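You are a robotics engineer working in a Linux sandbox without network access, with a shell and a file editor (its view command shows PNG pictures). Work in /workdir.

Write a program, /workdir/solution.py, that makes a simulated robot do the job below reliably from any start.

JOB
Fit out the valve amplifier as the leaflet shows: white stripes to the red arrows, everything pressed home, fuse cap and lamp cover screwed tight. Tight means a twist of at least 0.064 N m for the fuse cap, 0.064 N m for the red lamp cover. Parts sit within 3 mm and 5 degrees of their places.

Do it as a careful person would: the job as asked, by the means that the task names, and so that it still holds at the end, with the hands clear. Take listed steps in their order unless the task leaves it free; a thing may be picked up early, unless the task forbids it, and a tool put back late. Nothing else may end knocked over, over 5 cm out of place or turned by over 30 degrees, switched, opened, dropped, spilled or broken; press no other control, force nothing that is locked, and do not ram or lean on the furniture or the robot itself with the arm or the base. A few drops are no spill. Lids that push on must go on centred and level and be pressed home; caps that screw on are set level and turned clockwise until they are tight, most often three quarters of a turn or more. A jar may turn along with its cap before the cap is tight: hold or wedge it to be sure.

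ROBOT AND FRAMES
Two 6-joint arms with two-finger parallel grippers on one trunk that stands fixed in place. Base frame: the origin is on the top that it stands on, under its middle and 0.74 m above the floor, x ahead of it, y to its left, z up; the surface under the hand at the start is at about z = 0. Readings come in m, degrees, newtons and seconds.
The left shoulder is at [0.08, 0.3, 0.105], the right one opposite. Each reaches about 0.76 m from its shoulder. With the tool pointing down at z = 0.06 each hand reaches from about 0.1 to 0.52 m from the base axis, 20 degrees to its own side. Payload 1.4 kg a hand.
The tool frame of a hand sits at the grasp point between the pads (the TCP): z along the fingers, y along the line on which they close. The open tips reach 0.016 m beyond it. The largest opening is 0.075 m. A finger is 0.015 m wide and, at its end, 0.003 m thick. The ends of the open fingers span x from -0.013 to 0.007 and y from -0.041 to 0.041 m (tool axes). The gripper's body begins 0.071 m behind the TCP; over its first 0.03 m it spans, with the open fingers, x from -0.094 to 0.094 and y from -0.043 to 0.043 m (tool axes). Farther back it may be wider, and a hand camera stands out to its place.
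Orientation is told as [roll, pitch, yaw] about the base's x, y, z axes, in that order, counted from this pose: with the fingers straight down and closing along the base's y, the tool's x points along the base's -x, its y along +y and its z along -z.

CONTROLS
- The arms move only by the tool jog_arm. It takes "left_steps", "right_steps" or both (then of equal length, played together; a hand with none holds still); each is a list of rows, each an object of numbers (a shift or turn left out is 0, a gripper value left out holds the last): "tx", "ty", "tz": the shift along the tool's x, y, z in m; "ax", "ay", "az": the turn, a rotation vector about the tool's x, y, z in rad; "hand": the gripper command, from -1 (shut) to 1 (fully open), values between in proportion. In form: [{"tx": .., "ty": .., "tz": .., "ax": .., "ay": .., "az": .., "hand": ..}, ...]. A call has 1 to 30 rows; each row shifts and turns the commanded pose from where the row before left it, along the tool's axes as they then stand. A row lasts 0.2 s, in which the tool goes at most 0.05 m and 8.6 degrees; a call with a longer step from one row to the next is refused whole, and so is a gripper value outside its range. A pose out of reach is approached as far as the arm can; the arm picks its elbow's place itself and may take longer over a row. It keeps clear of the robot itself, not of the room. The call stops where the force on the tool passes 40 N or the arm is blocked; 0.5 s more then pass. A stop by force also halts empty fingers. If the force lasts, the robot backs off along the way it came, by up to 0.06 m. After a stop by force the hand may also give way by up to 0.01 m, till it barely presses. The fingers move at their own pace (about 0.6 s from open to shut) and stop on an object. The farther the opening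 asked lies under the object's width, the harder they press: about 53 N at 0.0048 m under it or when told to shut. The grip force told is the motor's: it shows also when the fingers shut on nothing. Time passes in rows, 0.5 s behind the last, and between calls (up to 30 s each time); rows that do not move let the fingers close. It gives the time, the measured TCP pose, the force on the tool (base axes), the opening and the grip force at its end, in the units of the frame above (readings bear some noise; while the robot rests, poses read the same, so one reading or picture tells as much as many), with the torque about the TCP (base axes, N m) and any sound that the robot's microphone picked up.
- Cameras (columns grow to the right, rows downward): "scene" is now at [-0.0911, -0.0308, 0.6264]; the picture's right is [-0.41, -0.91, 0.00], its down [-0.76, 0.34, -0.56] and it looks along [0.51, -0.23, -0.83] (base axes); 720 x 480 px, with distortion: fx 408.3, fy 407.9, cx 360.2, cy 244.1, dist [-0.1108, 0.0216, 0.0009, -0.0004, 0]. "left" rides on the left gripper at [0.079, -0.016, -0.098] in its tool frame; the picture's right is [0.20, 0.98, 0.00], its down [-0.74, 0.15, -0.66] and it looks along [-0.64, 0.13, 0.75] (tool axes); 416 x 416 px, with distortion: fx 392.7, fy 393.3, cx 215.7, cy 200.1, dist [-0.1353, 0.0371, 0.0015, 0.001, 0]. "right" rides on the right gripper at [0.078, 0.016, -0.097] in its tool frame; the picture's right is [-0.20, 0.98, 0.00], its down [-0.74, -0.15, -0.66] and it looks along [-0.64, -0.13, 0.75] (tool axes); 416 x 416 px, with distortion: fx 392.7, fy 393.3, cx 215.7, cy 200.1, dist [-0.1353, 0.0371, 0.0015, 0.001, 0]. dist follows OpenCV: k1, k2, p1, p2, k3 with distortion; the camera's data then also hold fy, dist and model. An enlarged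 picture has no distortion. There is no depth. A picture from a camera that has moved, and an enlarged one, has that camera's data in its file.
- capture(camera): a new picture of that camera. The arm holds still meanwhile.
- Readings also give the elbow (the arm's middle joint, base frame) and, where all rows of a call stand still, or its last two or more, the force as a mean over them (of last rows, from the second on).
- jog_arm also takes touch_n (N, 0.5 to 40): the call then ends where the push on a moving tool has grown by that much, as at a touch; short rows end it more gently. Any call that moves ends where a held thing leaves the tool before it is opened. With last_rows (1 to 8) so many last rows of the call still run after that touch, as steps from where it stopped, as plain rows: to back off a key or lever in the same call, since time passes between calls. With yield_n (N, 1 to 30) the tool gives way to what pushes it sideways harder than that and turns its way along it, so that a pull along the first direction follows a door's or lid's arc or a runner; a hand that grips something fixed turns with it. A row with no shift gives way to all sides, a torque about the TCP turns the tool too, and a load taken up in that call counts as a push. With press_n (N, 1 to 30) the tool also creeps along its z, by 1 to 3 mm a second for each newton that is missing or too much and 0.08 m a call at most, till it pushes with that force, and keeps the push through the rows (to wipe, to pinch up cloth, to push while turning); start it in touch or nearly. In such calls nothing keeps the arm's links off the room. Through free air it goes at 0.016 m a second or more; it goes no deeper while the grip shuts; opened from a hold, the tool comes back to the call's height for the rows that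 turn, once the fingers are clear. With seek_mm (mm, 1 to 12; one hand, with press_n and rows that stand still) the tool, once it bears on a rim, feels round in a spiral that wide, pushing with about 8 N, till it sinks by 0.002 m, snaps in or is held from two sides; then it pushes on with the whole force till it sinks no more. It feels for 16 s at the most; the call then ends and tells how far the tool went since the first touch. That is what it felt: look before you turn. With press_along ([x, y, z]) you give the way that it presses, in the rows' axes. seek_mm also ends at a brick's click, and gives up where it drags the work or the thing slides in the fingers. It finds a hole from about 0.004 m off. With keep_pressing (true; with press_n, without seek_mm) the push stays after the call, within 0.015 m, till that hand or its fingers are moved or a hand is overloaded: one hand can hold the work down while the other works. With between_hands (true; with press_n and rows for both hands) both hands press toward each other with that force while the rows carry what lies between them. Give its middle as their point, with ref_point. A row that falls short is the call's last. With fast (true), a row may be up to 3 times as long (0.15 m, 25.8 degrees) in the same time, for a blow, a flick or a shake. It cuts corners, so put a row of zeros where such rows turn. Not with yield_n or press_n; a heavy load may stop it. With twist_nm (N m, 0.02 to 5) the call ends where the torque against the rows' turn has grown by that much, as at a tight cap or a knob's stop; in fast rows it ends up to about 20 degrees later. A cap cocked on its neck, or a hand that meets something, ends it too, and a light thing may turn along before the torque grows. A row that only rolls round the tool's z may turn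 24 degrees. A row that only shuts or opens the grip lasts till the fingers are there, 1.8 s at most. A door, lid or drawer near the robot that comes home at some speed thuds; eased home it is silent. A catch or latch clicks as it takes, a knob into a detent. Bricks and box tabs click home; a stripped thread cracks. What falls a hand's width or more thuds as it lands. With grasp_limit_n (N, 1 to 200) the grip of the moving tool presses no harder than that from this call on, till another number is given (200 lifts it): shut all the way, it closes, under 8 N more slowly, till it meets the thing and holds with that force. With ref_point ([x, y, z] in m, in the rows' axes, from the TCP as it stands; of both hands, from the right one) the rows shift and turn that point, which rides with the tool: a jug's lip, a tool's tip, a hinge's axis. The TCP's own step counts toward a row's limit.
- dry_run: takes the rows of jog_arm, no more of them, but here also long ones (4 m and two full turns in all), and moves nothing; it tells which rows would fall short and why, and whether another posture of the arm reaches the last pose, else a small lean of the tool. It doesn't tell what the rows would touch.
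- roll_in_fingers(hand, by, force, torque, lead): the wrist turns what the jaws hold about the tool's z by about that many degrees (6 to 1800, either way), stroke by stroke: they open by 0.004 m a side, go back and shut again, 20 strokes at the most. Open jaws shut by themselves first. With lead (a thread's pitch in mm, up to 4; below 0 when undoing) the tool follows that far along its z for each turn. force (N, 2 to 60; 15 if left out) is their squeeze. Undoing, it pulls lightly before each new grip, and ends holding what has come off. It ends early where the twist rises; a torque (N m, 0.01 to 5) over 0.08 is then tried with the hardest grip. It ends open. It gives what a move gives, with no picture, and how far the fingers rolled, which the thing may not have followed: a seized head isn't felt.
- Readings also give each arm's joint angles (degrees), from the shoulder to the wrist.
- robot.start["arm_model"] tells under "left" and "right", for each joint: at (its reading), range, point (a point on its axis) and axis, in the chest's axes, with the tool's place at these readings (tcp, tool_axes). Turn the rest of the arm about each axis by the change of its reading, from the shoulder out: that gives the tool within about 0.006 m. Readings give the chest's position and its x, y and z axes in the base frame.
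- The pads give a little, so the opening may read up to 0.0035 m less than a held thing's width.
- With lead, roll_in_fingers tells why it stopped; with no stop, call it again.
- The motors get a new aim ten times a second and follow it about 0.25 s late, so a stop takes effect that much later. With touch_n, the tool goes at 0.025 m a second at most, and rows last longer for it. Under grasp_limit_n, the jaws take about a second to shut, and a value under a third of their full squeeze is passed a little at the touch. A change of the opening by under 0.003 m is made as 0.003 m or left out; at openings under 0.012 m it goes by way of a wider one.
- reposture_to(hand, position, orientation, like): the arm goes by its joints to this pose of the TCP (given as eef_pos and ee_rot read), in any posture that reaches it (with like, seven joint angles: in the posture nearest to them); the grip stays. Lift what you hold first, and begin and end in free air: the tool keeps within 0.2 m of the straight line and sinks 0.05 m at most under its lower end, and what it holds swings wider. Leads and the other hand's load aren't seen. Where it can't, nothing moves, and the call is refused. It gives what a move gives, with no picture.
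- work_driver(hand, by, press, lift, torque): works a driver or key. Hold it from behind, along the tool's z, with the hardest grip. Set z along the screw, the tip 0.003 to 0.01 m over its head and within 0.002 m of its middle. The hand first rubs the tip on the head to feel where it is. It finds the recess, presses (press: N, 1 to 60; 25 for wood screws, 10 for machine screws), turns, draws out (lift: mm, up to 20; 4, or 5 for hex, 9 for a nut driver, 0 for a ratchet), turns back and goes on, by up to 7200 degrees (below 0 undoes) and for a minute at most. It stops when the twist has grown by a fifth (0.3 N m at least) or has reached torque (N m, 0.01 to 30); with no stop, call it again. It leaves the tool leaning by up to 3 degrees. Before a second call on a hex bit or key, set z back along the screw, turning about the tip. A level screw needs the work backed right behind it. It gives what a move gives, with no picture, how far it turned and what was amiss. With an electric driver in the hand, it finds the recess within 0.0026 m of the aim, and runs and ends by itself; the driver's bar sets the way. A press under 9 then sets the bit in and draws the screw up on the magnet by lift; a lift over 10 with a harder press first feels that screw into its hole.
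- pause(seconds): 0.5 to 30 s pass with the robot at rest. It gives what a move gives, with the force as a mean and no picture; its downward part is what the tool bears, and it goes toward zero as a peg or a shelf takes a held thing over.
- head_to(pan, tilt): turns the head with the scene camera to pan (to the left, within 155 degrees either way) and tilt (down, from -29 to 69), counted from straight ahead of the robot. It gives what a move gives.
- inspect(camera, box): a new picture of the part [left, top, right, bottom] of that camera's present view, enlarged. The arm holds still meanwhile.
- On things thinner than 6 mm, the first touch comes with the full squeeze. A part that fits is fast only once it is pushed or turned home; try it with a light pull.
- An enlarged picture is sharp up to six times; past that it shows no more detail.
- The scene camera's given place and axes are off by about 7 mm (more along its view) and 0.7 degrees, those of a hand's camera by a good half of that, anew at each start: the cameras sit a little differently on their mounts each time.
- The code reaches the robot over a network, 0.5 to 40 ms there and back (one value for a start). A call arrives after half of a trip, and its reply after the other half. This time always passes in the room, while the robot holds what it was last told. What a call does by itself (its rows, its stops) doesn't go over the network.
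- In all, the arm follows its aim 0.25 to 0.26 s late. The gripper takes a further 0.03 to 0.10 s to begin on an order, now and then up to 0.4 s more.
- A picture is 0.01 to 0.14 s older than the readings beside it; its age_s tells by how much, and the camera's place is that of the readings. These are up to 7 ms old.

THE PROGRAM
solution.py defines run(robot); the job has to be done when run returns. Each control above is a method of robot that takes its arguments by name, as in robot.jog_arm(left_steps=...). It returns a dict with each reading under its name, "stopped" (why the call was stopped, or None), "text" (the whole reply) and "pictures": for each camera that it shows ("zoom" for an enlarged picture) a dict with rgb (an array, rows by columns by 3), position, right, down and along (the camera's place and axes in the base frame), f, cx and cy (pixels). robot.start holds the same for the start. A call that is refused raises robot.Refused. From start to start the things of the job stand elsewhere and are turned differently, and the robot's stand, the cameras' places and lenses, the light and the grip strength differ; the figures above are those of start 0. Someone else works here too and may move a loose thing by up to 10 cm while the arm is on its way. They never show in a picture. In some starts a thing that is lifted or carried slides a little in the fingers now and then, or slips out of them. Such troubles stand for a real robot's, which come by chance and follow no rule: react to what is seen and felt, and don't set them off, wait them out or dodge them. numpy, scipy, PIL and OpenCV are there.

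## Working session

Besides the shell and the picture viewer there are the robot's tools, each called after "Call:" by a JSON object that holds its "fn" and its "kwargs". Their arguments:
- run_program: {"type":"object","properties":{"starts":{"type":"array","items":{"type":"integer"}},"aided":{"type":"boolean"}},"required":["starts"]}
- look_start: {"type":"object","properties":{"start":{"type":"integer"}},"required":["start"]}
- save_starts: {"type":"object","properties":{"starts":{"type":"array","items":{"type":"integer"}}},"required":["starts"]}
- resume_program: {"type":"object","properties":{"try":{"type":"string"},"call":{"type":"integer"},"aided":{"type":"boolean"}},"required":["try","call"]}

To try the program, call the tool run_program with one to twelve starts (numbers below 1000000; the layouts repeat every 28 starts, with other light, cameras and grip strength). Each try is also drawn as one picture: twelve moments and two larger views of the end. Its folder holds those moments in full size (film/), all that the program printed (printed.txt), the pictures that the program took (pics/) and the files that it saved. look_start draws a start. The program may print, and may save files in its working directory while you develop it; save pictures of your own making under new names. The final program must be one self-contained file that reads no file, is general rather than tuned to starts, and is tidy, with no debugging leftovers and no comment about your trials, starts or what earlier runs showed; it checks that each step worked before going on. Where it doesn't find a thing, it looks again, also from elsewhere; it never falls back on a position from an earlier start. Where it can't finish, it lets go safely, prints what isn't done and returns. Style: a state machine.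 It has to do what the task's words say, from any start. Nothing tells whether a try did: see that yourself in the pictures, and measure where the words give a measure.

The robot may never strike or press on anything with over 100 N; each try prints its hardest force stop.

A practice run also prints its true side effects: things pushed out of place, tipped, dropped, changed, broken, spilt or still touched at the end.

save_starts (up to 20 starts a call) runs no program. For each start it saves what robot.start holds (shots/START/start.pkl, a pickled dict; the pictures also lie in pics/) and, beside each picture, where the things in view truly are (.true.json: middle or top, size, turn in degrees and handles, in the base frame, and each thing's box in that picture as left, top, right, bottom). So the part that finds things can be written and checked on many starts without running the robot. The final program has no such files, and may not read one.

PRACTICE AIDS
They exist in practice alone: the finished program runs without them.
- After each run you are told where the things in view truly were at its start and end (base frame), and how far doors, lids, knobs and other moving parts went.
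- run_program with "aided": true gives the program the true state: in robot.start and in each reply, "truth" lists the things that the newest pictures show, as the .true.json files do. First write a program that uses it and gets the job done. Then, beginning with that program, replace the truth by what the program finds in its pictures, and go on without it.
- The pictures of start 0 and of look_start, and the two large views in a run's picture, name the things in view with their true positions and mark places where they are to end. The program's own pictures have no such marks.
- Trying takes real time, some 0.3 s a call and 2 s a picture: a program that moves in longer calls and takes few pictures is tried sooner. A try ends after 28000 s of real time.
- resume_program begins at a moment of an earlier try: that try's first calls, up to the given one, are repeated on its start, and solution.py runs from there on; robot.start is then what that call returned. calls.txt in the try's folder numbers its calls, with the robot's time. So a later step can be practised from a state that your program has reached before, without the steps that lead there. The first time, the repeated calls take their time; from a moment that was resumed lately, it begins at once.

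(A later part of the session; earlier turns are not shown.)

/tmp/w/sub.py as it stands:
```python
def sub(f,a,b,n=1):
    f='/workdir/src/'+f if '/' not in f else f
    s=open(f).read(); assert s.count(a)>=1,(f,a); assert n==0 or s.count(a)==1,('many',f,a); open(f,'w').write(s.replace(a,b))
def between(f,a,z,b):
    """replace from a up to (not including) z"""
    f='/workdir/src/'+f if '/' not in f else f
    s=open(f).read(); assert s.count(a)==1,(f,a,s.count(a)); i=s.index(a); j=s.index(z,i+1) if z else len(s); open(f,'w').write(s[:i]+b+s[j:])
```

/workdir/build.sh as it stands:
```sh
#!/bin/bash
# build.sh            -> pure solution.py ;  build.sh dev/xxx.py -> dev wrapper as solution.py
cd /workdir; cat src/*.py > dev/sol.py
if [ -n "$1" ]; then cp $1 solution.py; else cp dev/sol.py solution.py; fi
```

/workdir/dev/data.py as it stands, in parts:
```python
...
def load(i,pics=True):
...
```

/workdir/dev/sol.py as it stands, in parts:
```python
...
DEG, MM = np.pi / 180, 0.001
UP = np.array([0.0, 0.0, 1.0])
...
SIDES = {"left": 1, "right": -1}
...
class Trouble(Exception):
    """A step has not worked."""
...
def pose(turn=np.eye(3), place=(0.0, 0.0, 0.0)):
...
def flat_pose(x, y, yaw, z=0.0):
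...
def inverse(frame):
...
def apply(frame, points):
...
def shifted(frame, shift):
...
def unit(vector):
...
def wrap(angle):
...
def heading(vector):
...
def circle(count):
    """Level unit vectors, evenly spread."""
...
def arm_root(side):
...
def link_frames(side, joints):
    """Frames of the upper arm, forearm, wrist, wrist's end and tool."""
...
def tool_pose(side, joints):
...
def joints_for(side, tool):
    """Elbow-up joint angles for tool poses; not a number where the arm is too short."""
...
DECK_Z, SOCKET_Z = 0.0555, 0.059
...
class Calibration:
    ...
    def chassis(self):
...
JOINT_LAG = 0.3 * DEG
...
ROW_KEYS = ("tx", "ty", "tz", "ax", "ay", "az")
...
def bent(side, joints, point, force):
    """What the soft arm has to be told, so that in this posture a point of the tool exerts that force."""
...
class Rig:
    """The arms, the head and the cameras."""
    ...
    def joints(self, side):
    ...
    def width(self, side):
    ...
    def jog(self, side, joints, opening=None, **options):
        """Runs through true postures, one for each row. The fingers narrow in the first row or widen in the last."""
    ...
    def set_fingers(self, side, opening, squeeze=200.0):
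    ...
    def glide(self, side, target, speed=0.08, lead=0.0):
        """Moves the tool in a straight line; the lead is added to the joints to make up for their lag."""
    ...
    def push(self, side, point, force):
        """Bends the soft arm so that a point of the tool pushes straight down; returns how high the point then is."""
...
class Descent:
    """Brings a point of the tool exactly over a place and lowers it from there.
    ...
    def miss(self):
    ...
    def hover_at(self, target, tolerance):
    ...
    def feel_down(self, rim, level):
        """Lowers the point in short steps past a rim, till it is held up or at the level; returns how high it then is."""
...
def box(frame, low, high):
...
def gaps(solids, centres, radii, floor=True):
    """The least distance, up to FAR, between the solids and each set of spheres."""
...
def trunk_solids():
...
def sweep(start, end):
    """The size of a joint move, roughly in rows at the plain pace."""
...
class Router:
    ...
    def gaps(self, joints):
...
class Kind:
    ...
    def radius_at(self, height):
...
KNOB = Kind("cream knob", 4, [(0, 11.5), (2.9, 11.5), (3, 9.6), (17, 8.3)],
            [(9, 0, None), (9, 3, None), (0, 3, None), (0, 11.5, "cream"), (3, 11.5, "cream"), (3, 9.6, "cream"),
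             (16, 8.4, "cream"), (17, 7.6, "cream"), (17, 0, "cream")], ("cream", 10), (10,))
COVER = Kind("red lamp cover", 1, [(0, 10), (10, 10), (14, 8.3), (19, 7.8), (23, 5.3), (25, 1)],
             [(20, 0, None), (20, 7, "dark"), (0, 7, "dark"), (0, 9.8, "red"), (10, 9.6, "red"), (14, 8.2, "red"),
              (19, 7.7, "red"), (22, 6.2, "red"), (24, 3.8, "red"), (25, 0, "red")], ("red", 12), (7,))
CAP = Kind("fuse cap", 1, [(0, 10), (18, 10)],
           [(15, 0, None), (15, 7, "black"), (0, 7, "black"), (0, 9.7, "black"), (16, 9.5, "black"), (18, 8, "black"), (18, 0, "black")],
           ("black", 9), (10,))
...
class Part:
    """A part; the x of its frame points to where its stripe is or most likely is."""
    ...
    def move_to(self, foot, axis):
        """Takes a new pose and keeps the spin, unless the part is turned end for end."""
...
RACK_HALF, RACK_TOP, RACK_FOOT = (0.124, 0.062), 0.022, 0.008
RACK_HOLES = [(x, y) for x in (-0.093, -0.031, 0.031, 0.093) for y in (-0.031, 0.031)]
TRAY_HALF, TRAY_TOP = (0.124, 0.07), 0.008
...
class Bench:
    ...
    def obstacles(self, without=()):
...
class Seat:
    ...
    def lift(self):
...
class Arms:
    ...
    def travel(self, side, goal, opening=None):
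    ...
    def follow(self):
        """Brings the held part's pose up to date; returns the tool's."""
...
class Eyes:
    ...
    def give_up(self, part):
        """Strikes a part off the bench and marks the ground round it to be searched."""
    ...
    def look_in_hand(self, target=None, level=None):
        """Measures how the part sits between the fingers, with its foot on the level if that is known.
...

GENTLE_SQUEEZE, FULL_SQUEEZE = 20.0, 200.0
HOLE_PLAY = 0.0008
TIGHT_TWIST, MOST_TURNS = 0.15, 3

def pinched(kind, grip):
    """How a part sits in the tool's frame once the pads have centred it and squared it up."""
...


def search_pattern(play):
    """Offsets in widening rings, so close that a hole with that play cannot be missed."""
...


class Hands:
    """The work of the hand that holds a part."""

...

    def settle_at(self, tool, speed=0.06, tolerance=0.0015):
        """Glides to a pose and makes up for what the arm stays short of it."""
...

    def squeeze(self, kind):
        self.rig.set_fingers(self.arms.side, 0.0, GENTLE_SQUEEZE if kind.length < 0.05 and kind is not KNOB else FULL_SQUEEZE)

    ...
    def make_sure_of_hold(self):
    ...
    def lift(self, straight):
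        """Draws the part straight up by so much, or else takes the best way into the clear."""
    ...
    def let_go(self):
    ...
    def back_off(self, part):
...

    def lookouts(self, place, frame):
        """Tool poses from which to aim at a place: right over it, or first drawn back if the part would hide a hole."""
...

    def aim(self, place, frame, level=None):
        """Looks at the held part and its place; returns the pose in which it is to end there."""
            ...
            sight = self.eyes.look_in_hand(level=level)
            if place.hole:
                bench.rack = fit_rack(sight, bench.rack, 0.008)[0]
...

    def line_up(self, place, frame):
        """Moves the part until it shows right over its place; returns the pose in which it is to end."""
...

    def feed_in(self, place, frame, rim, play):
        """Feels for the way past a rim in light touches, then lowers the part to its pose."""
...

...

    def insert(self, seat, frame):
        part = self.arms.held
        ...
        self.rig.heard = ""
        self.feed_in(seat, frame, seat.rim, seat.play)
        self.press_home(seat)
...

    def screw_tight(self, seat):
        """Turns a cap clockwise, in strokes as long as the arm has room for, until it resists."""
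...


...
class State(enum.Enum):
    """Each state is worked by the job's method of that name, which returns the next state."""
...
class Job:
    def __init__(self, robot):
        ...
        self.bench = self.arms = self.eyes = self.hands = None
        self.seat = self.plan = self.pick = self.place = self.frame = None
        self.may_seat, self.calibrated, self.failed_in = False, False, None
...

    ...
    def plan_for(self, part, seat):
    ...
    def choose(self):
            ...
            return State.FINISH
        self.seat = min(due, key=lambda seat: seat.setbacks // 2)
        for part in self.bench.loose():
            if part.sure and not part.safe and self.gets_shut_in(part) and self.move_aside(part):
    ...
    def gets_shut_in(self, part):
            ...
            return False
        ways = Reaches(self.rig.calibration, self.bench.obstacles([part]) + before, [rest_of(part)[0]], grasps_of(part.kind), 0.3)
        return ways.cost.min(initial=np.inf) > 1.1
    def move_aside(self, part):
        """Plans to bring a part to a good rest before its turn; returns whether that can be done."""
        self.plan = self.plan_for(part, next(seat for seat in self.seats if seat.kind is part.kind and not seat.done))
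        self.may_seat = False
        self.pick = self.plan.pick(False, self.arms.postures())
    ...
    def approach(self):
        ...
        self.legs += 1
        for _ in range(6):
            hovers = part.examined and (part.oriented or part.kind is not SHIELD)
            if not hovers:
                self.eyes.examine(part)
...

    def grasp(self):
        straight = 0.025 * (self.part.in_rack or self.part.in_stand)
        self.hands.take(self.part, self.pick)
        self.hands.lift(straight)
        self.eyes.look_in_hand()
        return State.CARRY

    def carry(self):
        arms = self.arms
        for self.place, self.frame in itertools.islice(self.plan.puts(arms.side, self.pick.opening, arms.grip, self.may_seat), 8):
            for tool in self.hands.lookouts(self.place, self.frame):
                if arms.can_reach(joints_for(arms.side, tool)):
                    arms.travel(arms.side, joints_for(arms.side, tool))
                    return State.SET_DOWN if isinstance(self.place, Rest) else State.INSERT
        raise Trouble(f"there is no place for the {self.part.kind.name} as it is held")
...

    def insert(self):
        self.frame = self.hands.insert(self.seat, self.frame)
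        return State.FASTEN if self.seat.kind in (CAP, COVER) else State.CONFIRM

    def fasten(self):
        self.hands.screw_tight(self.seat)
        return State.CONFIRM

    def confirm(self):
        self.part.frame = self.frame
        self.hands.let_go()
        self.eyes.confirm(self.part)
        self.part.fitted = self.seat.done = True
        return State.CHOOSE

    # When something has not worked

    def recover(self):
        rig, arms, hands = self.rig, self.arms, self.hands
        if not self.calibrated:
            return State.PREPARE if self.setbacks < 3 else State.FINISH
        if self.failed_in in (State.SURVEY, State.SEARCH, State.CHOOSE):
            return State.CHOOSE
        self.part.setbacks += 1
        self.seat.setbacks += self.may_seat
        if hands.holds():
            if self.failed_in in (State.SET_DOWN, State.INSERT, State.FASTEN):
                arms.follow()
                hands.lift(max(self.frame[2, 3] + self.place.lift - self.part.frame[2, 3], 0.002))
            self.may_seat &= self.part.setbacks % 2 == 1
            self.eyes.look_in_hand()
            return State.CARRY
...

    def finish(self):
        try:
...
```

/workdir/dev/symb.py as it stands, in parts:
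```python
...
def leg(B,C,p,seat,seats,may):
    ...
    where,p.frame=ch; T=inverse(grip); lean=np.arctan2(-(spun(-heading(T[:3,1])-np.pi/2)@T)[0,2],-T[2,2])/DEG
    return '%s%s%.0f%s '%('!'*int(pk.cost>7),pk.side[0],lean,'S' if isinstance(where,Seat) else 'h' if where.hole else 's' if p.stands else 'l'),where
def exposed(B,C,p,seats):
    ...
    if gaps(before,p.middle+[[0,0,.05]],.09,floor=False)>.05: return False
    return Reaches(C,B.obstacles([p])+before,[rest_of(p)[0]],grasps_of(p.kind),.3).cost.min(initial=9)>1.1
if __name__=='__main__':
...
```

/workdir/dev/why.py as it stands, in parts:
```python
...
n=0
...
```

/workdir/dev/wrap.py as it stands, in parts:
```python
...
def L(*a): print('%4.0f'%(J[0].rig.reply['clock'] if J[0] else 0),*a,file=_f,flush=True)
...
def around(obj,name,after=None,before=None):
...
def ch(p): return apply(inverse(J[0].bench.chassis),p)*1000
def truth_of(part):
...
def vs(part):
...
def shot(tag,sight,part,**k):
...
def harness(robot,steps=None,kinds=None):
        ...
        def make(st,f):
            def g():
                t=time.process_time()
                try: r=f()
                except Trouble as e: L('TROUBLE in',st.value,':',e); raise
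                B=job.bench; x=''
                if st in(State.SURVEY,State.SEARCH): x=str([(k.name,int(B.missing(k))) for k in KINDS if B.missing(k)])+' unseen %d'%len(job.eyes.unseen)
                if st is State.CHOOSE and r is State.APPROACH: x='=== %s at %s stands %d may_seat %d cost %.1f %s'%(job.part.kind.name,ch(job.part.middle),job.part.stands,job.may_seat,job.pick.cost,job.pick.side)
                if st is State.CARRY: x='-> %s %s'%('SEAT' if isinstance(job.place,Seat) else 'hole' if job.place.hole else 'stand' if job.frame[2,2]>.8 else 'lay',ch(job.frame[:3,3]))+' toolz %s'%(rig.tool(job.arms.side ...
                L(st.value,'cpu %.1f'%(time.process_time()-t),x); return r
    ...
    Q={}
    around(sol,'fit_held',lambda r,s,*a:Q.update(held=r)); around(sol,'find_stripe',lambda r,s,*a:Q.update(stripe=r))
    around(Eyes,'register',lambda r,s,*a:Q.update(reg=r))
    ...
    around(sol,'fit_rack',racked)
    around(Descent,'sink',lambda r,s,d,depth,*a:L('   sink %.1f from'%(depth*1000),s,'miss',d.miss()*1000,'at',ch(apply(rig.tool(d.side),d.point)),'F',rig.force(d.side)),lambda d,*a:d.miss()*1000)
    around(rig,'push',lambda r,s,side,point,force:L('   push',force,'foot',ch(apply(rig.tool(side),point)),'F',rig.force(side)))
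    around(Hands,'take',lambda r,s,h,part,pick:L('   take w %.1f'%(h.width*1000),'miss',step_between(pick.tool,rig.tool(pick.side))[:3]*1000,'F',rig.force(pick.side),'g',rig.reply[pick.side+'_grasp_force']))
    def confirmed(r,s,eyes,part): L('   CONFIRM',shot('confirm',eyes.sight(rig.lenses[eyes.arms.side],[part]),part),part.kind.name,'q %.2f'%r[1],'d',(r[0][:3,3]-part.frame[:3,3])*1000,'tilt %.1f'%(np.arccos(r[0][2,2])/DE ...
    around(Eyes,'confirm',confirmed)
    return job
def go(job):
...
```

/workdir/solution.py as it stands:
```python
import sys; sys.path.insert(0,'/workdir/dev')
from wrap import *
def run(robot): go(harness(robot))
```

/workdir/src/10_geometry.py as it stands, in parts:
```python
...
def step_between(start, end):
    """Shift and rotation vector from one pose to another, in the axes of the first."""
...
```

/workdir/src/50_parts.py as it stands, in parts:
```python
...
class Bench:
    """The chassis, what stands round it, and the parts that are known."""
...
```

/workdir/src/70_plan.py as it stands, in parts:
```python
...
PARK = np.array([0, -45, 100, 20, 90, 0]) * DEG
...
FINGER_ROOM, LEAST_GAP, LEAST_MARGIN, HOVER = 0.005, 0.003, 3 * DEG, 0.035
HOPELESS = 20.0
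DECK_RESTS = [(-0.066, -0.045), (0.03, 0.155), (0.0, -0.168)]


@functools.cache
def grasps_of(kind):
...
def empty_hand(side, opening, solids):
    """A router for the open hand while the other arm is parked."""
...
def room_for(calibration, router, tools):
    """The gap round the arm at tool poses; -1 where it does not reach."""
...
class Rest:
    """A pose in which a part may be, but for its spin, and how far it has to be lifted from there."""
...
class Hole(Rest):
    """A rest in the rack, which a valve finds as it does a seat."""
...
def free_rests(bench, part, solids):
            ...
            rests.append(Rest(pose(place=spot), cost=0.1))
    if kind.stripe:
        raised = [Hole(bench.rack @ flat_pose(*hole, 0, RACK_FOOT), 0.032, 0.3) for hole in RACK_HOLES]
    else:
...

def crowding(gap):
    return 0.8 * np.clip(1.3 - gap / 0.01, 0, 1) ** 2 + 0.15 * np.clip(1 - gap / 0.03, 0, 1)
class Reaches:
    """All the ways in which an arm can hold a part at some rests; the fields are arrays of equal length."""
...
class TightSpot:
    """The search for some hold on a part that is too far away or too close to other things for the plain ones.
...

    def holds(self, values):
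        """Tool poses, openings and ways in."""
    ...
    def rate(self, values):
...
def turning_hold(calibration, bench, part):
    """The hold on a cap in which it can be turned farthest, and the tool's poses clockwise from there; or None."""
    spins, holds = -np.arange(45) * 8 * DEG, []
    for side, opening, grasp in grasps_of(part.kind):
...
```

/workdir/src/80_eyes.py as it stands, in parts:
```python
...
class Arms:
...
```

```bash
cd /workdir; cat > /tmp/w/ed6.py <<'EOF'
from sub import *
between('70_plan.py','    if kind.stripe:\n        raised','def crowding','''    raised = [Hole(bench.rack @ flat_pose(*hole, 0, RACK_FOOT), 0.032, 0.3) for hole in RACK_HOLES if kind.stripe]
    for frame, top, places in ((bench.chassis, DECK_Z, DECK_RESTS), (bench.rack, RACK_TOP, RACK_RESTS), (bench.tray, TRAY_TOP, TRAY_RESTS)):
        raised += [Rest(frame @ flat_pose(*place, 0, top), cost=0.3) for place in places if 0.006 < kind.radius < 0.012]
    above = [rest.frame[:3, 3] + (rest.lift - 0.02 + kind.radius + 0.012) * UP for rest in raised]
    return rests + list(itertools.compress(raised, gaps(solids, np.reshape(above, (-1, 1, 3)), kind.radius, floor=False) > 0.006))


''')
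sub('70_plan.py','''(0.0, -0.168)]
''','''(0.0, -0.168)]
RACK_RESTS = [(-0.062, 0.0), (0.062, 0.0)]
TRAY_RESTS = [(x, y) for x in (-0.045, 0.02, 0.085) for y in (-0.04, 0.04)]
''')
EOF
cd /tmp/w && python ed6.py; cd /workdir; cat src/*.py > dev/sol.py; cat dev/why.py; cat /tmp/w/sa.txt /tmp/w/sb.txt | grep -o "^[0-9]* \|[a-z*]*:[^|]*NO[^|]*\|[a-z]*:[^|]*LOOP" | tr '\n' ' '; cd dev; python -c "
from data import *
LAY=pickle.load(open('/workdir/dev/layouts.pkl','rb'))
print(tool_pose('right',PARK)[:3].round(3)*100,[f[:3,3]*100 for f in link_frames('right',PARK)])
for i in range(28):
  d=LAY[i]; print(i,d['chassis'][:2,3]*100,[(n.split()[-1][:4],(f[:2,3]*100).round().astype(int).tolist()) for n,f in d['parts'] if min(np.linalg.norm((f[:3,3]-arm_root(s))[:2]) for s in SIDES)<.15 or np.linalg.norm(f[:2,3])<.16])
"
```

```text
from symb import *
import collections
n=0
for i in range(28):
    B,C=bench_of(i); parts=B.parts
    for p in parts:
        rest,spin=rest_of(B,p); G=grasps_of(p.kind)
        if len(Reaches(C,B.obstacles([p]),[rest],G).cost): continue
        B.parts=[]; alone=len(Reaches(C,B.obstacles(),[rest],G).cost); free=Reaches(C,[],[rest],G); o=''
        if not alone and len(free.cost):
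            sol=B.obstacles(); best=(-1,)
            for k in range(len(free.cost)):
                side,op,T=G[free.grasp[k]]; sp=arm_spheres(side,free.joints[k],hand_spheres(side,op)); g=[gaps([s],*sp,floor=False)[0] for s in sol]
                best=max(best,(min(g),int(np.argmin(g)),side,round(np.arctan2(-T[0,2],-T[2,2])/DEG),int(free.spin[k])))
            o='gap %.1f'%(best[0]*1000)+str(best[1:])
        B.parts=parts; n+=1; l=inverse(B.chassis)@p.frame
        print(i,p.kind.name,apply(inverse(B.chassis),p.middle)*1000,'h%.0f'%(heading(l[:3,2])/DEG),'base',p.middle[:2]*1000,'NEIGHBOUR' if alone else 'REACH' if not len(free.cost) else 'FIX',len(free.cost),o)
print(n)
0  redla:NOPUT 2  4  1  creakn:NOPICK[-19.7  -4.3] 3  creakn:NOPICK[-22.7  -9.7] 5  [[ 25.9   0.   96.6  30.3]
 [  0.  100.    0.  -30. ]
 [-96.6   0.   25.9  50.1]] [array([  8. , -30. ,  10.5]), array([-10.7, -30. ,  29.2]), array([  6. , -30. ,  48.1]), array([ 13.1, -30. ,  50.1]), array([ 30.3, -30. ,  50.1])]
0 [ 34.  -27.8] [('bulb', [18, -36]), ('valv', [13, -25]), ('cove', [13, -39])]
1 [ 34.1 -27.8] [('valv', [12, -8]), ('valv', [9, -11]), ('knob', [14, -32]), ('bulb', [11, -42])]
2 [34.   7.2] [('valv', [15, 35]), ('valv', [13, -2]), ('shie', [8, -13]), ('cap', [14, -23])]
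3 [ 34.  -27.8] [('valv', [13, 3]), ('knob', [11, -38])]
4 [34.  -7.8] [('valv', [20, 33]), ('valv', [10, 2]), ('knob', [14, -22])]
5 [ 29.  -12.8] [('capa', [-1, 13]), ('valv', [13, 26]), ('valv', [11, -18]), ('shie', [2, -17]), ('cap', [13, -35])]
6 [ 34.  -27.8] [('valv', [14, -19]), ('valv', [17, -24]), ('knob', [18, -29])]
7 [ 34.  -27.8] [('valv', [14, -2])]
8 [34.   2.2] [('bulb', [8, -6]), ('valv', [8, 17]), ('valv', [15, 23]), ('capa', [19, 37]), ('cap', [13, -18]), ('knob', [15, -28])]
9 [ 34.  -17.8] [('valv', [6, -8]), ('cap', [19, -27]), ('knob', [15, -22])]
10 [ 34.  -17.8] [('valv', [5, -11]), ('cove', [18, -31])]
11 [ 34.  -17.8] [('valv', [14, 2])]
12 [34.  -7.8] [('bulb', [11, -9]), ('valv', [18, 22]), ('cove', [19, -24]), ('knob', [14, -38]), ('knob', [12, -17]), ('knob', [15, -32])]
13 [ 34.  -17.8] [('knob', [12, -43])]
14 [ 34.  -17.8] [('valv', [17, 22]), ('cap', [18, -35]), ('knob', [19, -23])]
15 [ 34.  -17.8] [('valv', [14, -1]), ('valv', [20, -27]), ('valv', [8, 4]), ('knob', [18, -38])]
16 [ 34.  -27.8] [('valv', [9, -13])]
17 [ 34.  -17.8] [('valv', [13, 2]), ('valv', [7, 14]), ('valv', [18, -24]), ('knob', [13, -29])]
18 [ 34.1 -27.8] [('valv', [9, 3])]
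19 [34.   2.2] [('capa', [17, 37]), ('valv', [16, 24])]
20 [ 34.  -17.8] [('cove', [18, -28])]
21 [ 34.  -17.8] []
22 [ 34.  -27.8] [('valv', [18, -38]), ('valv', [15, -20])]
23 [34.  -7.8] [('bulb', [21, -29]), ('valv', [1, 13]), ('valv', [7, -10])]
24 [34.  -7.8] [('valv', [13, 24]), ('valv', [17, 23]), ('shie', [10, -19]), ('knob', [15, -20])]
25 [ 34.  -17.8] [('valv', [17, -27]), ('valv', [9, 6])]
26 [ 34.  -17.8] [('valv', [12, -18]), ('valv', [13, -3]), ('cap', [16, -29])]
27 [ 34.  -27.8] [('valv', [12, -24])]
```

```bash
cd /workdir; cat > /tmp/w/ed7.py <<'EOF'
from sub import *
f='85_hands.py'
between(f,'GENTLE_SQUEEZE, FULL','def pinched','''SCREWING_SQUEEZE, TIGHT_TWIST, MOST_TURNS = 20.0, 0.15, 4
SLANT, LIGHT_PUSH, ENTRY_TRIES = 12 * DEG, 2.0, 8


''')
between(f,'def search_pattern','class Hands','')
between(f,'    def squeeze(self','    def holds(','''    def come_to(self, pick):
        """Brings the open hand from just short of a hold into it."""
        rig, side = self.rig, pick.side
        self.opening = pick.opening
        if abs(rig.aim[side] - pick.opening) > 0.002:
            rig.set_fingers(side, pick.opening)
        rig.glide(side, shifted(pick.tool, 0.7 * pick.way))
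        self.settle_at(pick.tool)

    def take(self, part, pick):
        rig, arms, side = self.rig, self.arms, pick.side
        self.come_to(pick)
        rig.set_fingers(side, 0.0)
        grip, height = pinched(part.kind, inverse(rig.tool(side)) @ part.frame)
        self.width = rig.width(side)
        if not part.kind.radius_at(height) < self.width < pick.opening - 0.003:
            raise Trouble(f"the fingers did not close on the {part.kind.name}")
        arms.held, arms.grip, part.handled = part, grip, True

''')
between(f,'    def lookouts','    def aim(','''    def put_back(self, pick):
        """Returns what the hand holds to where it was taken."""
        self.settle_at(pick.tool, 0.04, 0.004)
        self.arms.follow()
        self.let_go()

    def lookouts(self, place, frame):
        """Tool poses from which to aim at a place: right over it, or first drawn back if the part would hide it."""
        arms, calibration = self.arms, self.rig.calibration
        over = shifted(frame, place.lift * UP) @ inverse(arms.grip)
        if isinstance(place, (Hole, Seat)) and over[2, 0] > 0.45:
            tools = shifted(over, np.array([[0.0], [0.02]]) * UP - (0.026 + arms.held.kind.radius) * unit(over[:3, 0] * (1, 1, 0)))
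            yield from tools[room_for(calibration, arms.router(arms.side, self.width), tools) > 0.005][:1]
        yield over

''')
sub(f,'            if place.hole:','            if isinstance(place, Hole):')
between(f,'    def feed_in(','    def insert(','''    def lower_in(self, place, frame, again):
        """Lowers the part straight toward its pose; returns whether it has got past the rim."""
        rig, arms = self.rig, self.arms
        above = shifted(frame, (place.rim + (0.003 if again else 0.004) - frame[2, 3]) * UP) @ inverse(arms.grip)
        descent = Descent(rig, arms.side, arms.grip[:3, 3], above)
        descent.hover_at(above, place.play / 2)
        return descent.feel_down(place.rim, frame[2, 3]) < place.rim - min(0.4 * (place.rim - frame[2, 3]), 0.006)

    def slanted(self, place, frame, way, tilt, along, height):
        """The tool's pose with the part leaning by a share of the slant, and its foot so far along a way and so high."""
        turn = Rotation.from_rotvec(tilt * np.copysign(SLANT, place.slide) * np.cross(UP, way)).as_matrix()
        return pose(turn @ frame[:3, :3], np.append(frame[:2, 3], height) + along * way) @ inverse(self.arms.grip)

    def slides(self, place, frame):
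        """The ways along which the arm has room to slide the part in."""
        arms, reach = self.arms, abs(place.slide)
        ahead = unit(np.cross(self.rig.tool(arms.side)[:3, 1], UP))
        router = empty_hand(arms.side, self.width, self.bench.obstacles([arms.held]))
        ways = [ahead, -ahead, np.cross(UP, ahead), np.cross(ahead, UP)] if reach else []
        return [way for way in ways if room_for(self.rig.calibration, router, np.array(
            [self.slanted(place, frame, way, 1, along, place.rim + up) for along, up in ((-reach, 0.01), (reach / 2, -0.003))])).min() > 0.002]

    def slide_in(self, place, frame, way):
        """Draws the leaning part over the rim until its edge catches in the hole, and rights it; returns whether it is in."""
        rig, side, foot, reach = self.rig, self.arms.side, self.arms.grip[:3, 3], abs(place.slide)

        def posture(tilt, along, height, force=0 * UP):
            return bent(side, joints_for(side, self.slanted(place, frame, way, tilt, along * reach, height)), foot, force)

        top = place.rim + 0.003 + 1.5 * reach * np.sin(SLANT)
        above, near = posture(1, -1, top + 0.005), posture(1, -1, top)
        lead = np.clip(near - above, -JOINT_LAG, JOINT_LAG)
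        downward = [near, posture(1, -1, (top + place.rim) / 2), posture(1, -1, place.rim - 0.001),
                    posture(1, -1, place.rim - 0.001, -LIGHT_PUSH / 2 * UP)]
        rig.jog(side, [posture(0.5, -0.5, top + 0.003), above, above, *(downward + lead)])
        touch = min(apply(rig.tool(side), foot)[2], place.rim + 0.002) - 0.001
        rig.jog(side, [posture(1, 1.4 * share - 1, touch, LIGHT_PUSH * (share * way - UP)) for share in (0.25, 0.5, 0.75, 1)]
                + [posture(tilt, 0.4, touch - 0.002 * (1 - tilt), LIGHT_PUSH * (way - UP)) for tilt in (0.75, 0.5, 0.25, 0, 0)])
        height = rig.push(side, foot, 2 * LIGHT_PUSH)
        if height > max(touch - 0.0028, place.rim - 0.005):
            return False
        rig.glide(side, shifted(rig.tool(side), min(frame[2, 3] - height - 0.001, -0.002) * UP), 0.025)
        return apply(rig.tool(side), foot)[2] < max(touch - 0.0055, frame[2, 3] + 0.003)

    def feed_in(self, place, frame):
        """Gets the part past the rim of its place in light touches, with a new look after each miss."""
        offsets = np.vstack([np.zeros((2, 3)), 1.5 * place.play * circle(6)])
        for attempt in range(ENTRY_TRIES):
            ways = self.slides(place, frame)
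            if self.slide_in(place, frame, ways[attempt % len(ways)]) if ways else self.lower_in(place, shifted(frame, offsets[attempt]), attempt):
                return
            frame = self.aim(place, frame, place.rim)
        raise Trouble(f"the {self.arms.held.kind.name} does not go in")

    def put_down(self, rest, frame):
        arms, part = self.arms, self.arms.held
        frame = self.line_up(rest, frame)
        if isinstance(rest, Hole):
            self.feed_in(rest, frame)
        else:
            self.settle_at(shifted(frame, -0.0015 * UP) @ inverse(arms.grip), 0.04, 0.004)
        self.make_sure_of_hold()
        arms.follow()
        part.move_to(frame[:3, 3], frame[:3, 2])
        part.examined = frame[2, 2] > 0.99
        self.let_go()

    def press_home(self, seat):
        """Pushes ever harder until the part snaps in, if it is one that does, or else has come down to its level."""
        rig, arms, snaps = self.rig, self.arms, seat.push > 10
        for force in (9, 18, seat.push, seat.push + 4, seat.push + 8) if snaps else (seat.push, 2 * seat.push):
            if "snap" in rig.heard if snaps else apply(rig.tool(arms.side), arms.grip[:3, 3])[2] < seat.level + 0.002:
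                return
            rig.push(arms.side, arms.grip[:3, 3], force)
            self.make_sure_of_hold()
        arms.follow()
        if "snap" not in rig.heard if snaps else arms.held.frame[2, 3] > seat.level + 0.004:
            raise Trouble(f"the {arms.held.kind.name} does not go home")

''')
sub(f,'self.feed_in(seat, frame, seat.rim, seat.play)','self.feed_in(seat, frame)')
between(f,'    def screw_tight',None,'''    def screw_tight(self, part, pick, arc):
        """Turns a cap clockwise in strokes along an arc of tool poses, until it resists in strokes that follow each other."""
        rig, side = self.rig, pick.side
        ahead, back = joints_for(side, shifted(arc, -0.003 * UP)), joints_for(side, arc)
        self.come_to(pick)
        turned, stops = 0.0, 0
        while turned < MOST_TURNS * 2 * np.pi:
            rig.set_fingers(side, 0.0, SCREWING_SQUEEZE)
            if not part.kind.radius < rig.width(side) < pick.opening - 0.003:
                raise Trouble(f"the fingers did not close on the {part.kind.name}")
            stopped = rig.jog(side, ahead, twist_nm=TIGHT_TWIST)["stopped"]
            at = int(np.argmin(sweep(ahead, rig.joints(side))))
            turned += at * ARC_STEP
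            stops = 0 if not stopped else stops + 1 if at < 7 else 1
            rig.set_fingers(side, pick.opening)
            if stops >= (2 if turned > np.pi else 4):
                return self.back_off(part)
            rig.jog(side, np.concatenate([back[at::-2], back[[0, 0]]]), fast=True)
        raise Trouble(f"the {part.kind.name} does not get tight")
''')
sub('70_plan.py','spins, holds = -np.arange(45) * 8 * DEG, []','spins, holds = -np.arange(0, 2 * np.pi - 0.01, ARC_STEP), []')
sub('70_plan.py','HOPELESS = 20.0\n','HOPELESS, ARC_STEP = 20.0, 8 * DEG\n')

f='90_job.py'
sub(f,'''        self.seat = min(due, key=lambda seat: seat.setbacks // 2)
''','''        self.seat = min(due, key=lambda seat: (seat.part is None, seat.setbacks // 2))
        if self.seat.part:
            return State.FASTEN
''')
sub(f,'ways = Reaches(self.rig.calibration, self.bench.obstacles([part]) + before, [rest_of','ways = Reaches(self.rig.calibration, self.bench.obstacles([part]) + before, part, [rest_of')
sub(f,'''        self.plan = self.plan_for(part, next(seat for seat in self.seats if seat.kind is part.kind and not seat.done))
''','''        self.plan = self.plan_for(part, min((seat for seat in self.seats if seat.kind is part.kind), key=lambda seat: seat.done))
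''')
between(f,'    def grasp(self)','    def carry','''    def grasp(self):
        part, hands = self.part, self.hands
        straight = 0.025 * (part.in_rack or part.in_stand)
        hands.take(part, self.pick)
        hands.lift(straight)
        try:
            self.eyes.look_in_hand()
        except Mistaken:
            hands.put_back(self.pick)
            part.handled = part.oriented = False
            raise
        return State.CARRY

''')
between(f,'    def insert(self)','    # When something','''    def insert(self):
        self.frame = self.hands.insert(self.seat, self.frame)
        self.part.frame = self.frame
        self.hands.let_go()
        return State.CONFIRM

    def confirm(self):
        part, seat = self.part, self.seat
        frame = self.eyes.find_seated(part)
        if "snap" not in self.rig.heard and (frame is None or frame[2, 3] > seat.level + 0.005):
            print(f"confirm: the {part.kind.name} does not show in its seat")
        seat.part, seat.done, part.fitted = part, seat.kind not in (CAP, COVER), True
        return State.CHOOSE

    def fasten(self):
        rig, arms, part = self.rig, self.arms, self.seat.part
        hold = turning_hold(rig.calibration, self.bench, part)
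        if hold is None:
            raise Trouble(f"there is no room to turn the {part.kind.name}")
        pick, arc = hold
        part.shunned.append((pick.side, joints_for(pick.side, pick.tool)))
        arms.travel(pick.side, joints_for(pick.side, shifted(pick.tool, pick.way)), pick.opening)
        frame = self.eyes.find_seated(part)
        shift = 0 * UP if frame is None else (frame[:3, 3] - part.frame[:3, 3]) * (1, 1, 0)
        pick.tool = shifted(pick.tool, shift)
        self.hands.screw_tight(part, pick, shifted(arc, shift))
        self.eyes.find_seated(part)
        self.seat.done = True
        return State.CHOOSE

''')
between(f,'        self.part.setbacks += 1\n        self.seat.setbacks','    def finish','''        if self.failed_in is State.FASTEN:
            self.seat.setbacks += 1
            rig.set_fingers(arms.side, max(hands.opening, rig.width(arms.side)))
            hands.back_off(self.seat.part)
            return State.CHOOSE
        part = self.part
        if self.goal:
            part.shunned.append(self.goal)
            part.setbacks += 1
            self.seat.setbacks += self.may_seat
        self.goal = None
        if hands.holds():
            if self.failed_in in (State.SET_DOWN, State.INSERT):
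                arms.follow()
                hands.lift(max(self.frame[2, 3] + self.place.lift - part.frame[2, 3], 0.002))
            self.may_seat &= part.setbacks % 2 == 1
            self.failed_in = State.CARRY
            return State.CARRY
        if arms.held:
            self.eyes.give_up(arms.held)
            arms.held = None
        if self.failed_in is not State.APPROACH:
            rig.set_fingers(arms.side, hands.opening)
            hands.back_off(part)
        part.examined = False
        return State.SEARCH

''')
sub(f,'self.place = self.frame = None','self.place = self.frame = self.goal = None')
sub(f,'''        for _ in range(6):
            hovers =''','''        for _ in range(6):
            self.goal = self.pick.side, joints_for(self.pick.side, self.pick.tool)
            hovers =''')
sub(f,'''            for tool in self.hands.lookouts(''','''            self.goal = arms.side, joints_for(arms.side, self.frame @ inverse(arms.grip))
            for tool in self.hands.lookouts(''')
sub(f,'arms.grip, self.may_seat), 8)','arms.grip, self.may_seat), 12)')

f='/workdir/dev/wrap.py'
sub(f,"'hole' if job.place.hole","'hole' if isinstance(job.place,Hole)")
between(f,"    def confirmed(","    return job",'''    around(sol,'fit_near',lambda r,s,sight,*a:Q.update(near=r,sight=sight))
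    def confirmed(r,s,eyes,part):
        f,m=Q['near']; x=''; p=Part(part.kind,f.copy())
        if part.kind.stripe: x='stripe %d %.1f'%(_fs(Q['sight'],p),wrap(heading(p.frame[:3,0])-heading(job.bench.chassis[:3,0])-np.pi)/DEG)
        t=truth_of(part)
        if t and part.kind.stripe: x+=' TRUEYAW %.1f'%(wrap(t[1]-heading(job.bench.chassis[:3,0]))/DEG)
        L('   CONFIRM',shot('confirm',Q['sight'],p,prior=part.frame),part.kind.name,'q %.2f'%m,'d',(f[:3,3]-part.frame[:3,3])*1000,'tilt %.1f'%(np.arccos(f[2,2])/DEG),vs(part),x)
    around(Eyes,'find_seated',confirmed)
    foot=lambda:ch(apply(rig.tool(job.arms.side),job.arms.grip[:3,3]))
    around(Hands,'slide_in',lambda r,s,h,place,frame,way:L('   slide',way,'->',r,'foot',foot(),'aim',ch(frame[:3,3])))
    around(Hands,'lower_in',lambda r,s,h,place,frame,again:L('   lower ->',r,'foot',foot(),'aim',ch(frame[:3,3])))
    def stroked(r,s,side,joints,*a,**k):
        if 'twist_nm' in k: L('   stroke of',len(joints),'at',int(np.argmin(sweep(joints,rig.joints(side)))),'T',np.array(r[side+'_ft_torque'])*100,'F',rig.force(side),'w',rig.width(side),'z %.1f'%(rig.tool(side)[2,3]*1000))
    around(rig,'jog',stroked)
''')
sub(f,"    around(sol,'fit_held',lambda r,s,*a:Q.update(held=r)); ","    _fs=sol.find_stripe\n    def held(r,s,sight,part,tool):\n        Q.update(held=r)\n        if r<.5*part.kind.least: L('   MISTAKEN',shot('hand',sight,part,prior=part.frame,level=None),'q %.2f'%r,vs(part))\n    around(sol,'fit_held',held); ")
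sub(f,"                t=time.process_time()\n","                t=time.process_time()\n                if rig.reply['clock']>LIMIT[0] and st is State.CHOOSE: L('TIME LIMIT'); return State.FINISH\n                if rig.reply['clock']>LIMIT[0]+150: raise RuntimeError('time limit')\n")
sub(f,"N=[0]\n","N=[0]; LIMIT=[1500]\n")
sub(f,"    around(Descent,'sink'","    if 0: around(Descent,'sink'")
sub('/workdir/dev/symb.py',"'h' if where.hole","'h' if isinstance(where,Hole)")
sub('/workdir/dev/symb.py',"+before,[rest_of","+before,p,[rest_of")
EOF
cd /tmp/w && python ed7.py; cd /workdir; ./build.sh dev/w_all.py; python -m pyflakes dev/sol.py 2>&1 | head; cat /tmp/w/sa.txt /tmp/w/sb.txt | grep -o "^[0-9]* \|[a-z*]*:[^|]*NO[^|]*\|[a-z]*:[^|]*LOOP" | tr '\n' ' '
```

```text
python3.13: No module named pyflakes
0  redla:NOPUT 2  4  6  1  creakn:NOPICK[-19.7  -4.3] 3  creakn:NOPICK[-22.7  -9.7] 5  7  
```

```bash
cd /workdir; cat dev/w_dry.py; sed -n 1,22p /tmp/w/d2.py; python - <<'EOF'
import pickle,glob
D=pickle.load(open(glob.glob('/workdir/runs/023_start0/dry.pkl')[0],'rb'))
import collections
seen=set()
for d in D[:200]:
    t=d[3]; k=''.join(c for c in t if not c.isdigit())[:200]
    if k not in seen and len(seen)<5: seen.add(k); print(t[:400]); print('--')
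EOF
```

```text
import sys,time,pickle,os,warnings; sys.path.insert(0,'/workdir/dev'); warnings.simplefilter('ignore')
from sol import *
def run(robot):
    n=int(os.getcwd().split('start')[-1]); side='right' if n%2 else 'left'; oth=other_side(side); rig=Rig(robot); rng=np.random.default_rng(n)
    B=Bench(flat_pose(.345,-.1,0)); arms=Arms(rig,B); B.obstacles=lambda w=(): trunk_solids(); arms.park_both()
    out=[]; t0=time.time(); stations=[[0,0,110,60,90,0],[45,5,110,60,90,0],[70,25,80,65,90,0]]
    for st in stations:
        arms.move(side,np.array(st)*DEG); t1=time.time(); here=rig.commanded[side]; R=Router(side,arm_solids(oth,PARK)+trunk_solids(),hand_spheres(side,.04))
        while time.time()-t1<70:
            N=400; P=rng.uniform((-.05,-.65,.0),(.35,.65,.14),(N,3))
            turn=axis_turn(2,rng.uniform(0,7,N))@axis_turn(1,rng.uniform(0,60,N)*DEG); turn=turn@axis_turn(2,rng.uniform(0,7,N))@TOOL_DOWN
            T=pose(turn,P); q=joints_for(side,T); ok=(joint_margin(q)>3*DEG)&(abs(q[:,0]-st[0]*DEG)<(70 if st[0]==0 else 40)*DEG)&(wrist_room(q)>0)
            T,q=T[ok],q[ok]; g=np.minimum(own_arm_gaps(side,q),gaps(R.solids,*arm_spheres(side,q,R.on_tool),floor=False)-.01)
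            for t,qq in list(zip(T[(g<.03)&(g>-.04)],q[(g<.03)&(g>-.04)]))[:20]:
                qs=np.linspace(joints_for(side,here),qq,5)[1:]; ps=tool_pose(side,qs)
                steps=step_between(np.concatenate([here[None],ps[:-1]]),ps)
                try: r=robot.dry_run(**{side+'_steps':[dict(zip(ROW_KEYS,map(float,s))) for s in steps]})['text']
                except robot.Refused as e: r='REFUSED '+str(e)
                out.append((side,qs,rig.read_joints(oth),r))
    pickle.dump(out,open('dry.pkl','wb')); print(len(out)); print(out[0][3][:400])
import sys,pickle,re,collections; sys.path.insert(0,'/workdir/dev')
from sol import *
from scipy.optimize import minimize
np.set_printoptions(precision=3,suppress=True,linewidth=200)
D=[x for n in range(4) for x in pickle.load(open(f'/workdir/runs/023_start{n}/dry.pkl','rb'))]
D=[d for d in D if not re.search(r'row \d, \d',d[3]) or ', 4' in d[3]]
Q=np.array([d[1][-1] for d in D]); S=np.array([SIDES[d[0]] for d in D]); lab=np.array([0 if 'every' in d[3] else 1 if 'body' in d[3] else 2 for d in D])
short=np.array([float((re.findall(r'short by ([\d.]+) m',d[3]) or [0])[0]) for d in D])
F=link_frames('left',Q); T=F[-1]   # mirrored to the left arm
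g0=own_arm_gaps('left',Q)
if __name__=='__main__':
  print('old model: refused with gap>0',np.sum((lab==1)&(g0>0)),'>5mm',np.sum((lab==1)&(g0>.005)),'allowed with gap<0',np.sum((lab==0)&(g0<0)),'of',np.bincount(lab))
  im=np.full((1000,1500,3),255,np.uint8)
  for k,pt in enumerate([(0,0,0),(0,0,-.04),(0,0,-.08)]):
    P=apply(T,[pt])[:,0]
    for p,l,s in zip(P,lab,S): cv2.circle(im,(int(k*500+100+p[0]*900),int(620-p[1]*900)),2,[(0,180,0),(0,0,255),(255,0,0)][l],-1)
    for c in ((.06,.3),(0,0),(.06,-.3)): cv2.circle(im,(int(k*500+100+c[0]*900),int(620-c[1]*900)),126,(0,0,0),1)
  cv2.imwrite('/tmp/a.png',im)
every row is in reach
--
left hand would fall short: row 3, 4 (row 3: the arm would meet the robot's body; short by 0.008 m and 8.0 degrees; no clear posture reaches the last pose from here)
--
left hand would fall short: row 4 (row 4: the arm would meet the robot's body; short by 0.015 m and 5.0 degrees; no clear posture reaches the last pose from here)
--
left hand would fall short: row 4 (row 4: the arm would meet the robot's body; short by 0.024 m and 2.0 degrees; no clear posture reaches the last pose from here; it does with the tool turned by [-30.0, 1.0, 3.0] degrees about the base axes)
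--
left hand would fall short: row 4 (row 4: the arm would meet the robot's body; short by 0.012 m and 10.0 degrees; no clear posture reaches the last pose from here; it does with the tool turned by [7.0, 13.0, 2.0] degrees about the base axes)
--
```

```bash
cd /workdir; cat > dev/w_sub.py <<'EOF'
import sys; sys.path.insert(0,'/workdir/dev')
from wrap import *
def probe(robot):
    rig=Rig(robot); rng=np.random.default_rng(0); B=Bench(flat_pose(.345,-.1,0)); arms=Arms(rig,B); B.obstacles=lambda w=(): trunk_solids(); arms.park_both(); out=[]; own=sol.own_arm_gaps
    for side,st,n in (('right',[0,10,110,60,90,0],170),('left',[75,25,80,65,90,0],60)):
        sol.own_arm_gaps=own; arms.travel(side,np.array(st)*DEG); here=rig.commanded[side]
        sol.own_arm_gaps=lambda s,j:np.ones(len(np.reshape(j,(-1,6))))
        for P in ((.14,-.32,.008),(.11,-.38,0),(.13,-.29,.008),(.13,-.35,.008),(.15,-.28,.008)):
            part=Part(KNOB,pose(place=P)); ts=TightSpot(rig.calibration,trunk_solids()+[box(pose(),(0,-.6,-.1),(.5,0,P[2]))],part,side,PARK)
            v=rng.uniform(ts.low,ts.high,(40000,7)); room=np.concatenate([ts.rate(x)[1] for x in np.split(v,10)]); v=v[room>.001]
            if not len(v): continue
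            T=ts.holds(v)[0]; q=joints_for(side,T); g=own(side,q); o=np.argsort(-g-rng.normal(size=len(g))*.01)[:n]
            for k in o:
                qs=np.linspace(joints_for(side,here),q[k],5)[1:]; ps=tool_pose(side,qs); steps=step_between(np.concatenate([here[None],ps[:-1]]),ps)
                try: r=robot.dry_run(**{side+'_steps':[dict(zip(ROW_KEYS,map(float,s))) for s in steps]})['text']
                except robot.Refused as e: r='REFUSED '+str(e)
                out.append((side,qs,P,r,v[k]))
    pickle.dump(out,open('hard.pkl','wb'))
def run(robot):
    sol.MOST_SETBACKS=12; n=int(os.getcwd().split('start')[-1]); LIMIT[0]=520
    if n==1: return probe(robot)
    go(harness(robot,steps={2:(2,3),9:(4,5),4:(6,7),21:(8,)}[n]))
EOF
./build.sh dev/w_sub.py; pkill -f symb.py; cat /tmp/w/sa.txt /tmp/w/sb.txt | grep -o "^[0-9]* \|[a-z*]*:[^|]*NO[^|]*\|[a-z]*:[^|]*LOOP" | tr '\n' ' '; cd dev; timeout 300 python symb.py 0 | cut -c1-500
```

```text
0  redla:NOPUT 2  4  6  8  1  creakn:NOPICK[-19.7  -4.3] 3  creakn:NOPICK[-22.7  -9.7] 5  7  9  0 legs 36 76s *blue:!r-86l|*shor:!r-83l|tallva:r-60h r8S|tallva:r-79l r-45h r8S|rectva:r16S|blueca:r60h r8S|blueca:r-50h r8S|shorva:r-55h r8S|shorva:r90l r60h r16S|shorva:!r96l l-45h r8S|valvsh:r-45s r16S|valvsh:r-55s r16S|valvsh:r105l r50S|whitfu:r8S|pilobu:r8S|fuseca:r45s r8S|redla:!r57l r40S|creakn:r8S|creakn:r8S|creakn:r8S|creakn:r24S
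```

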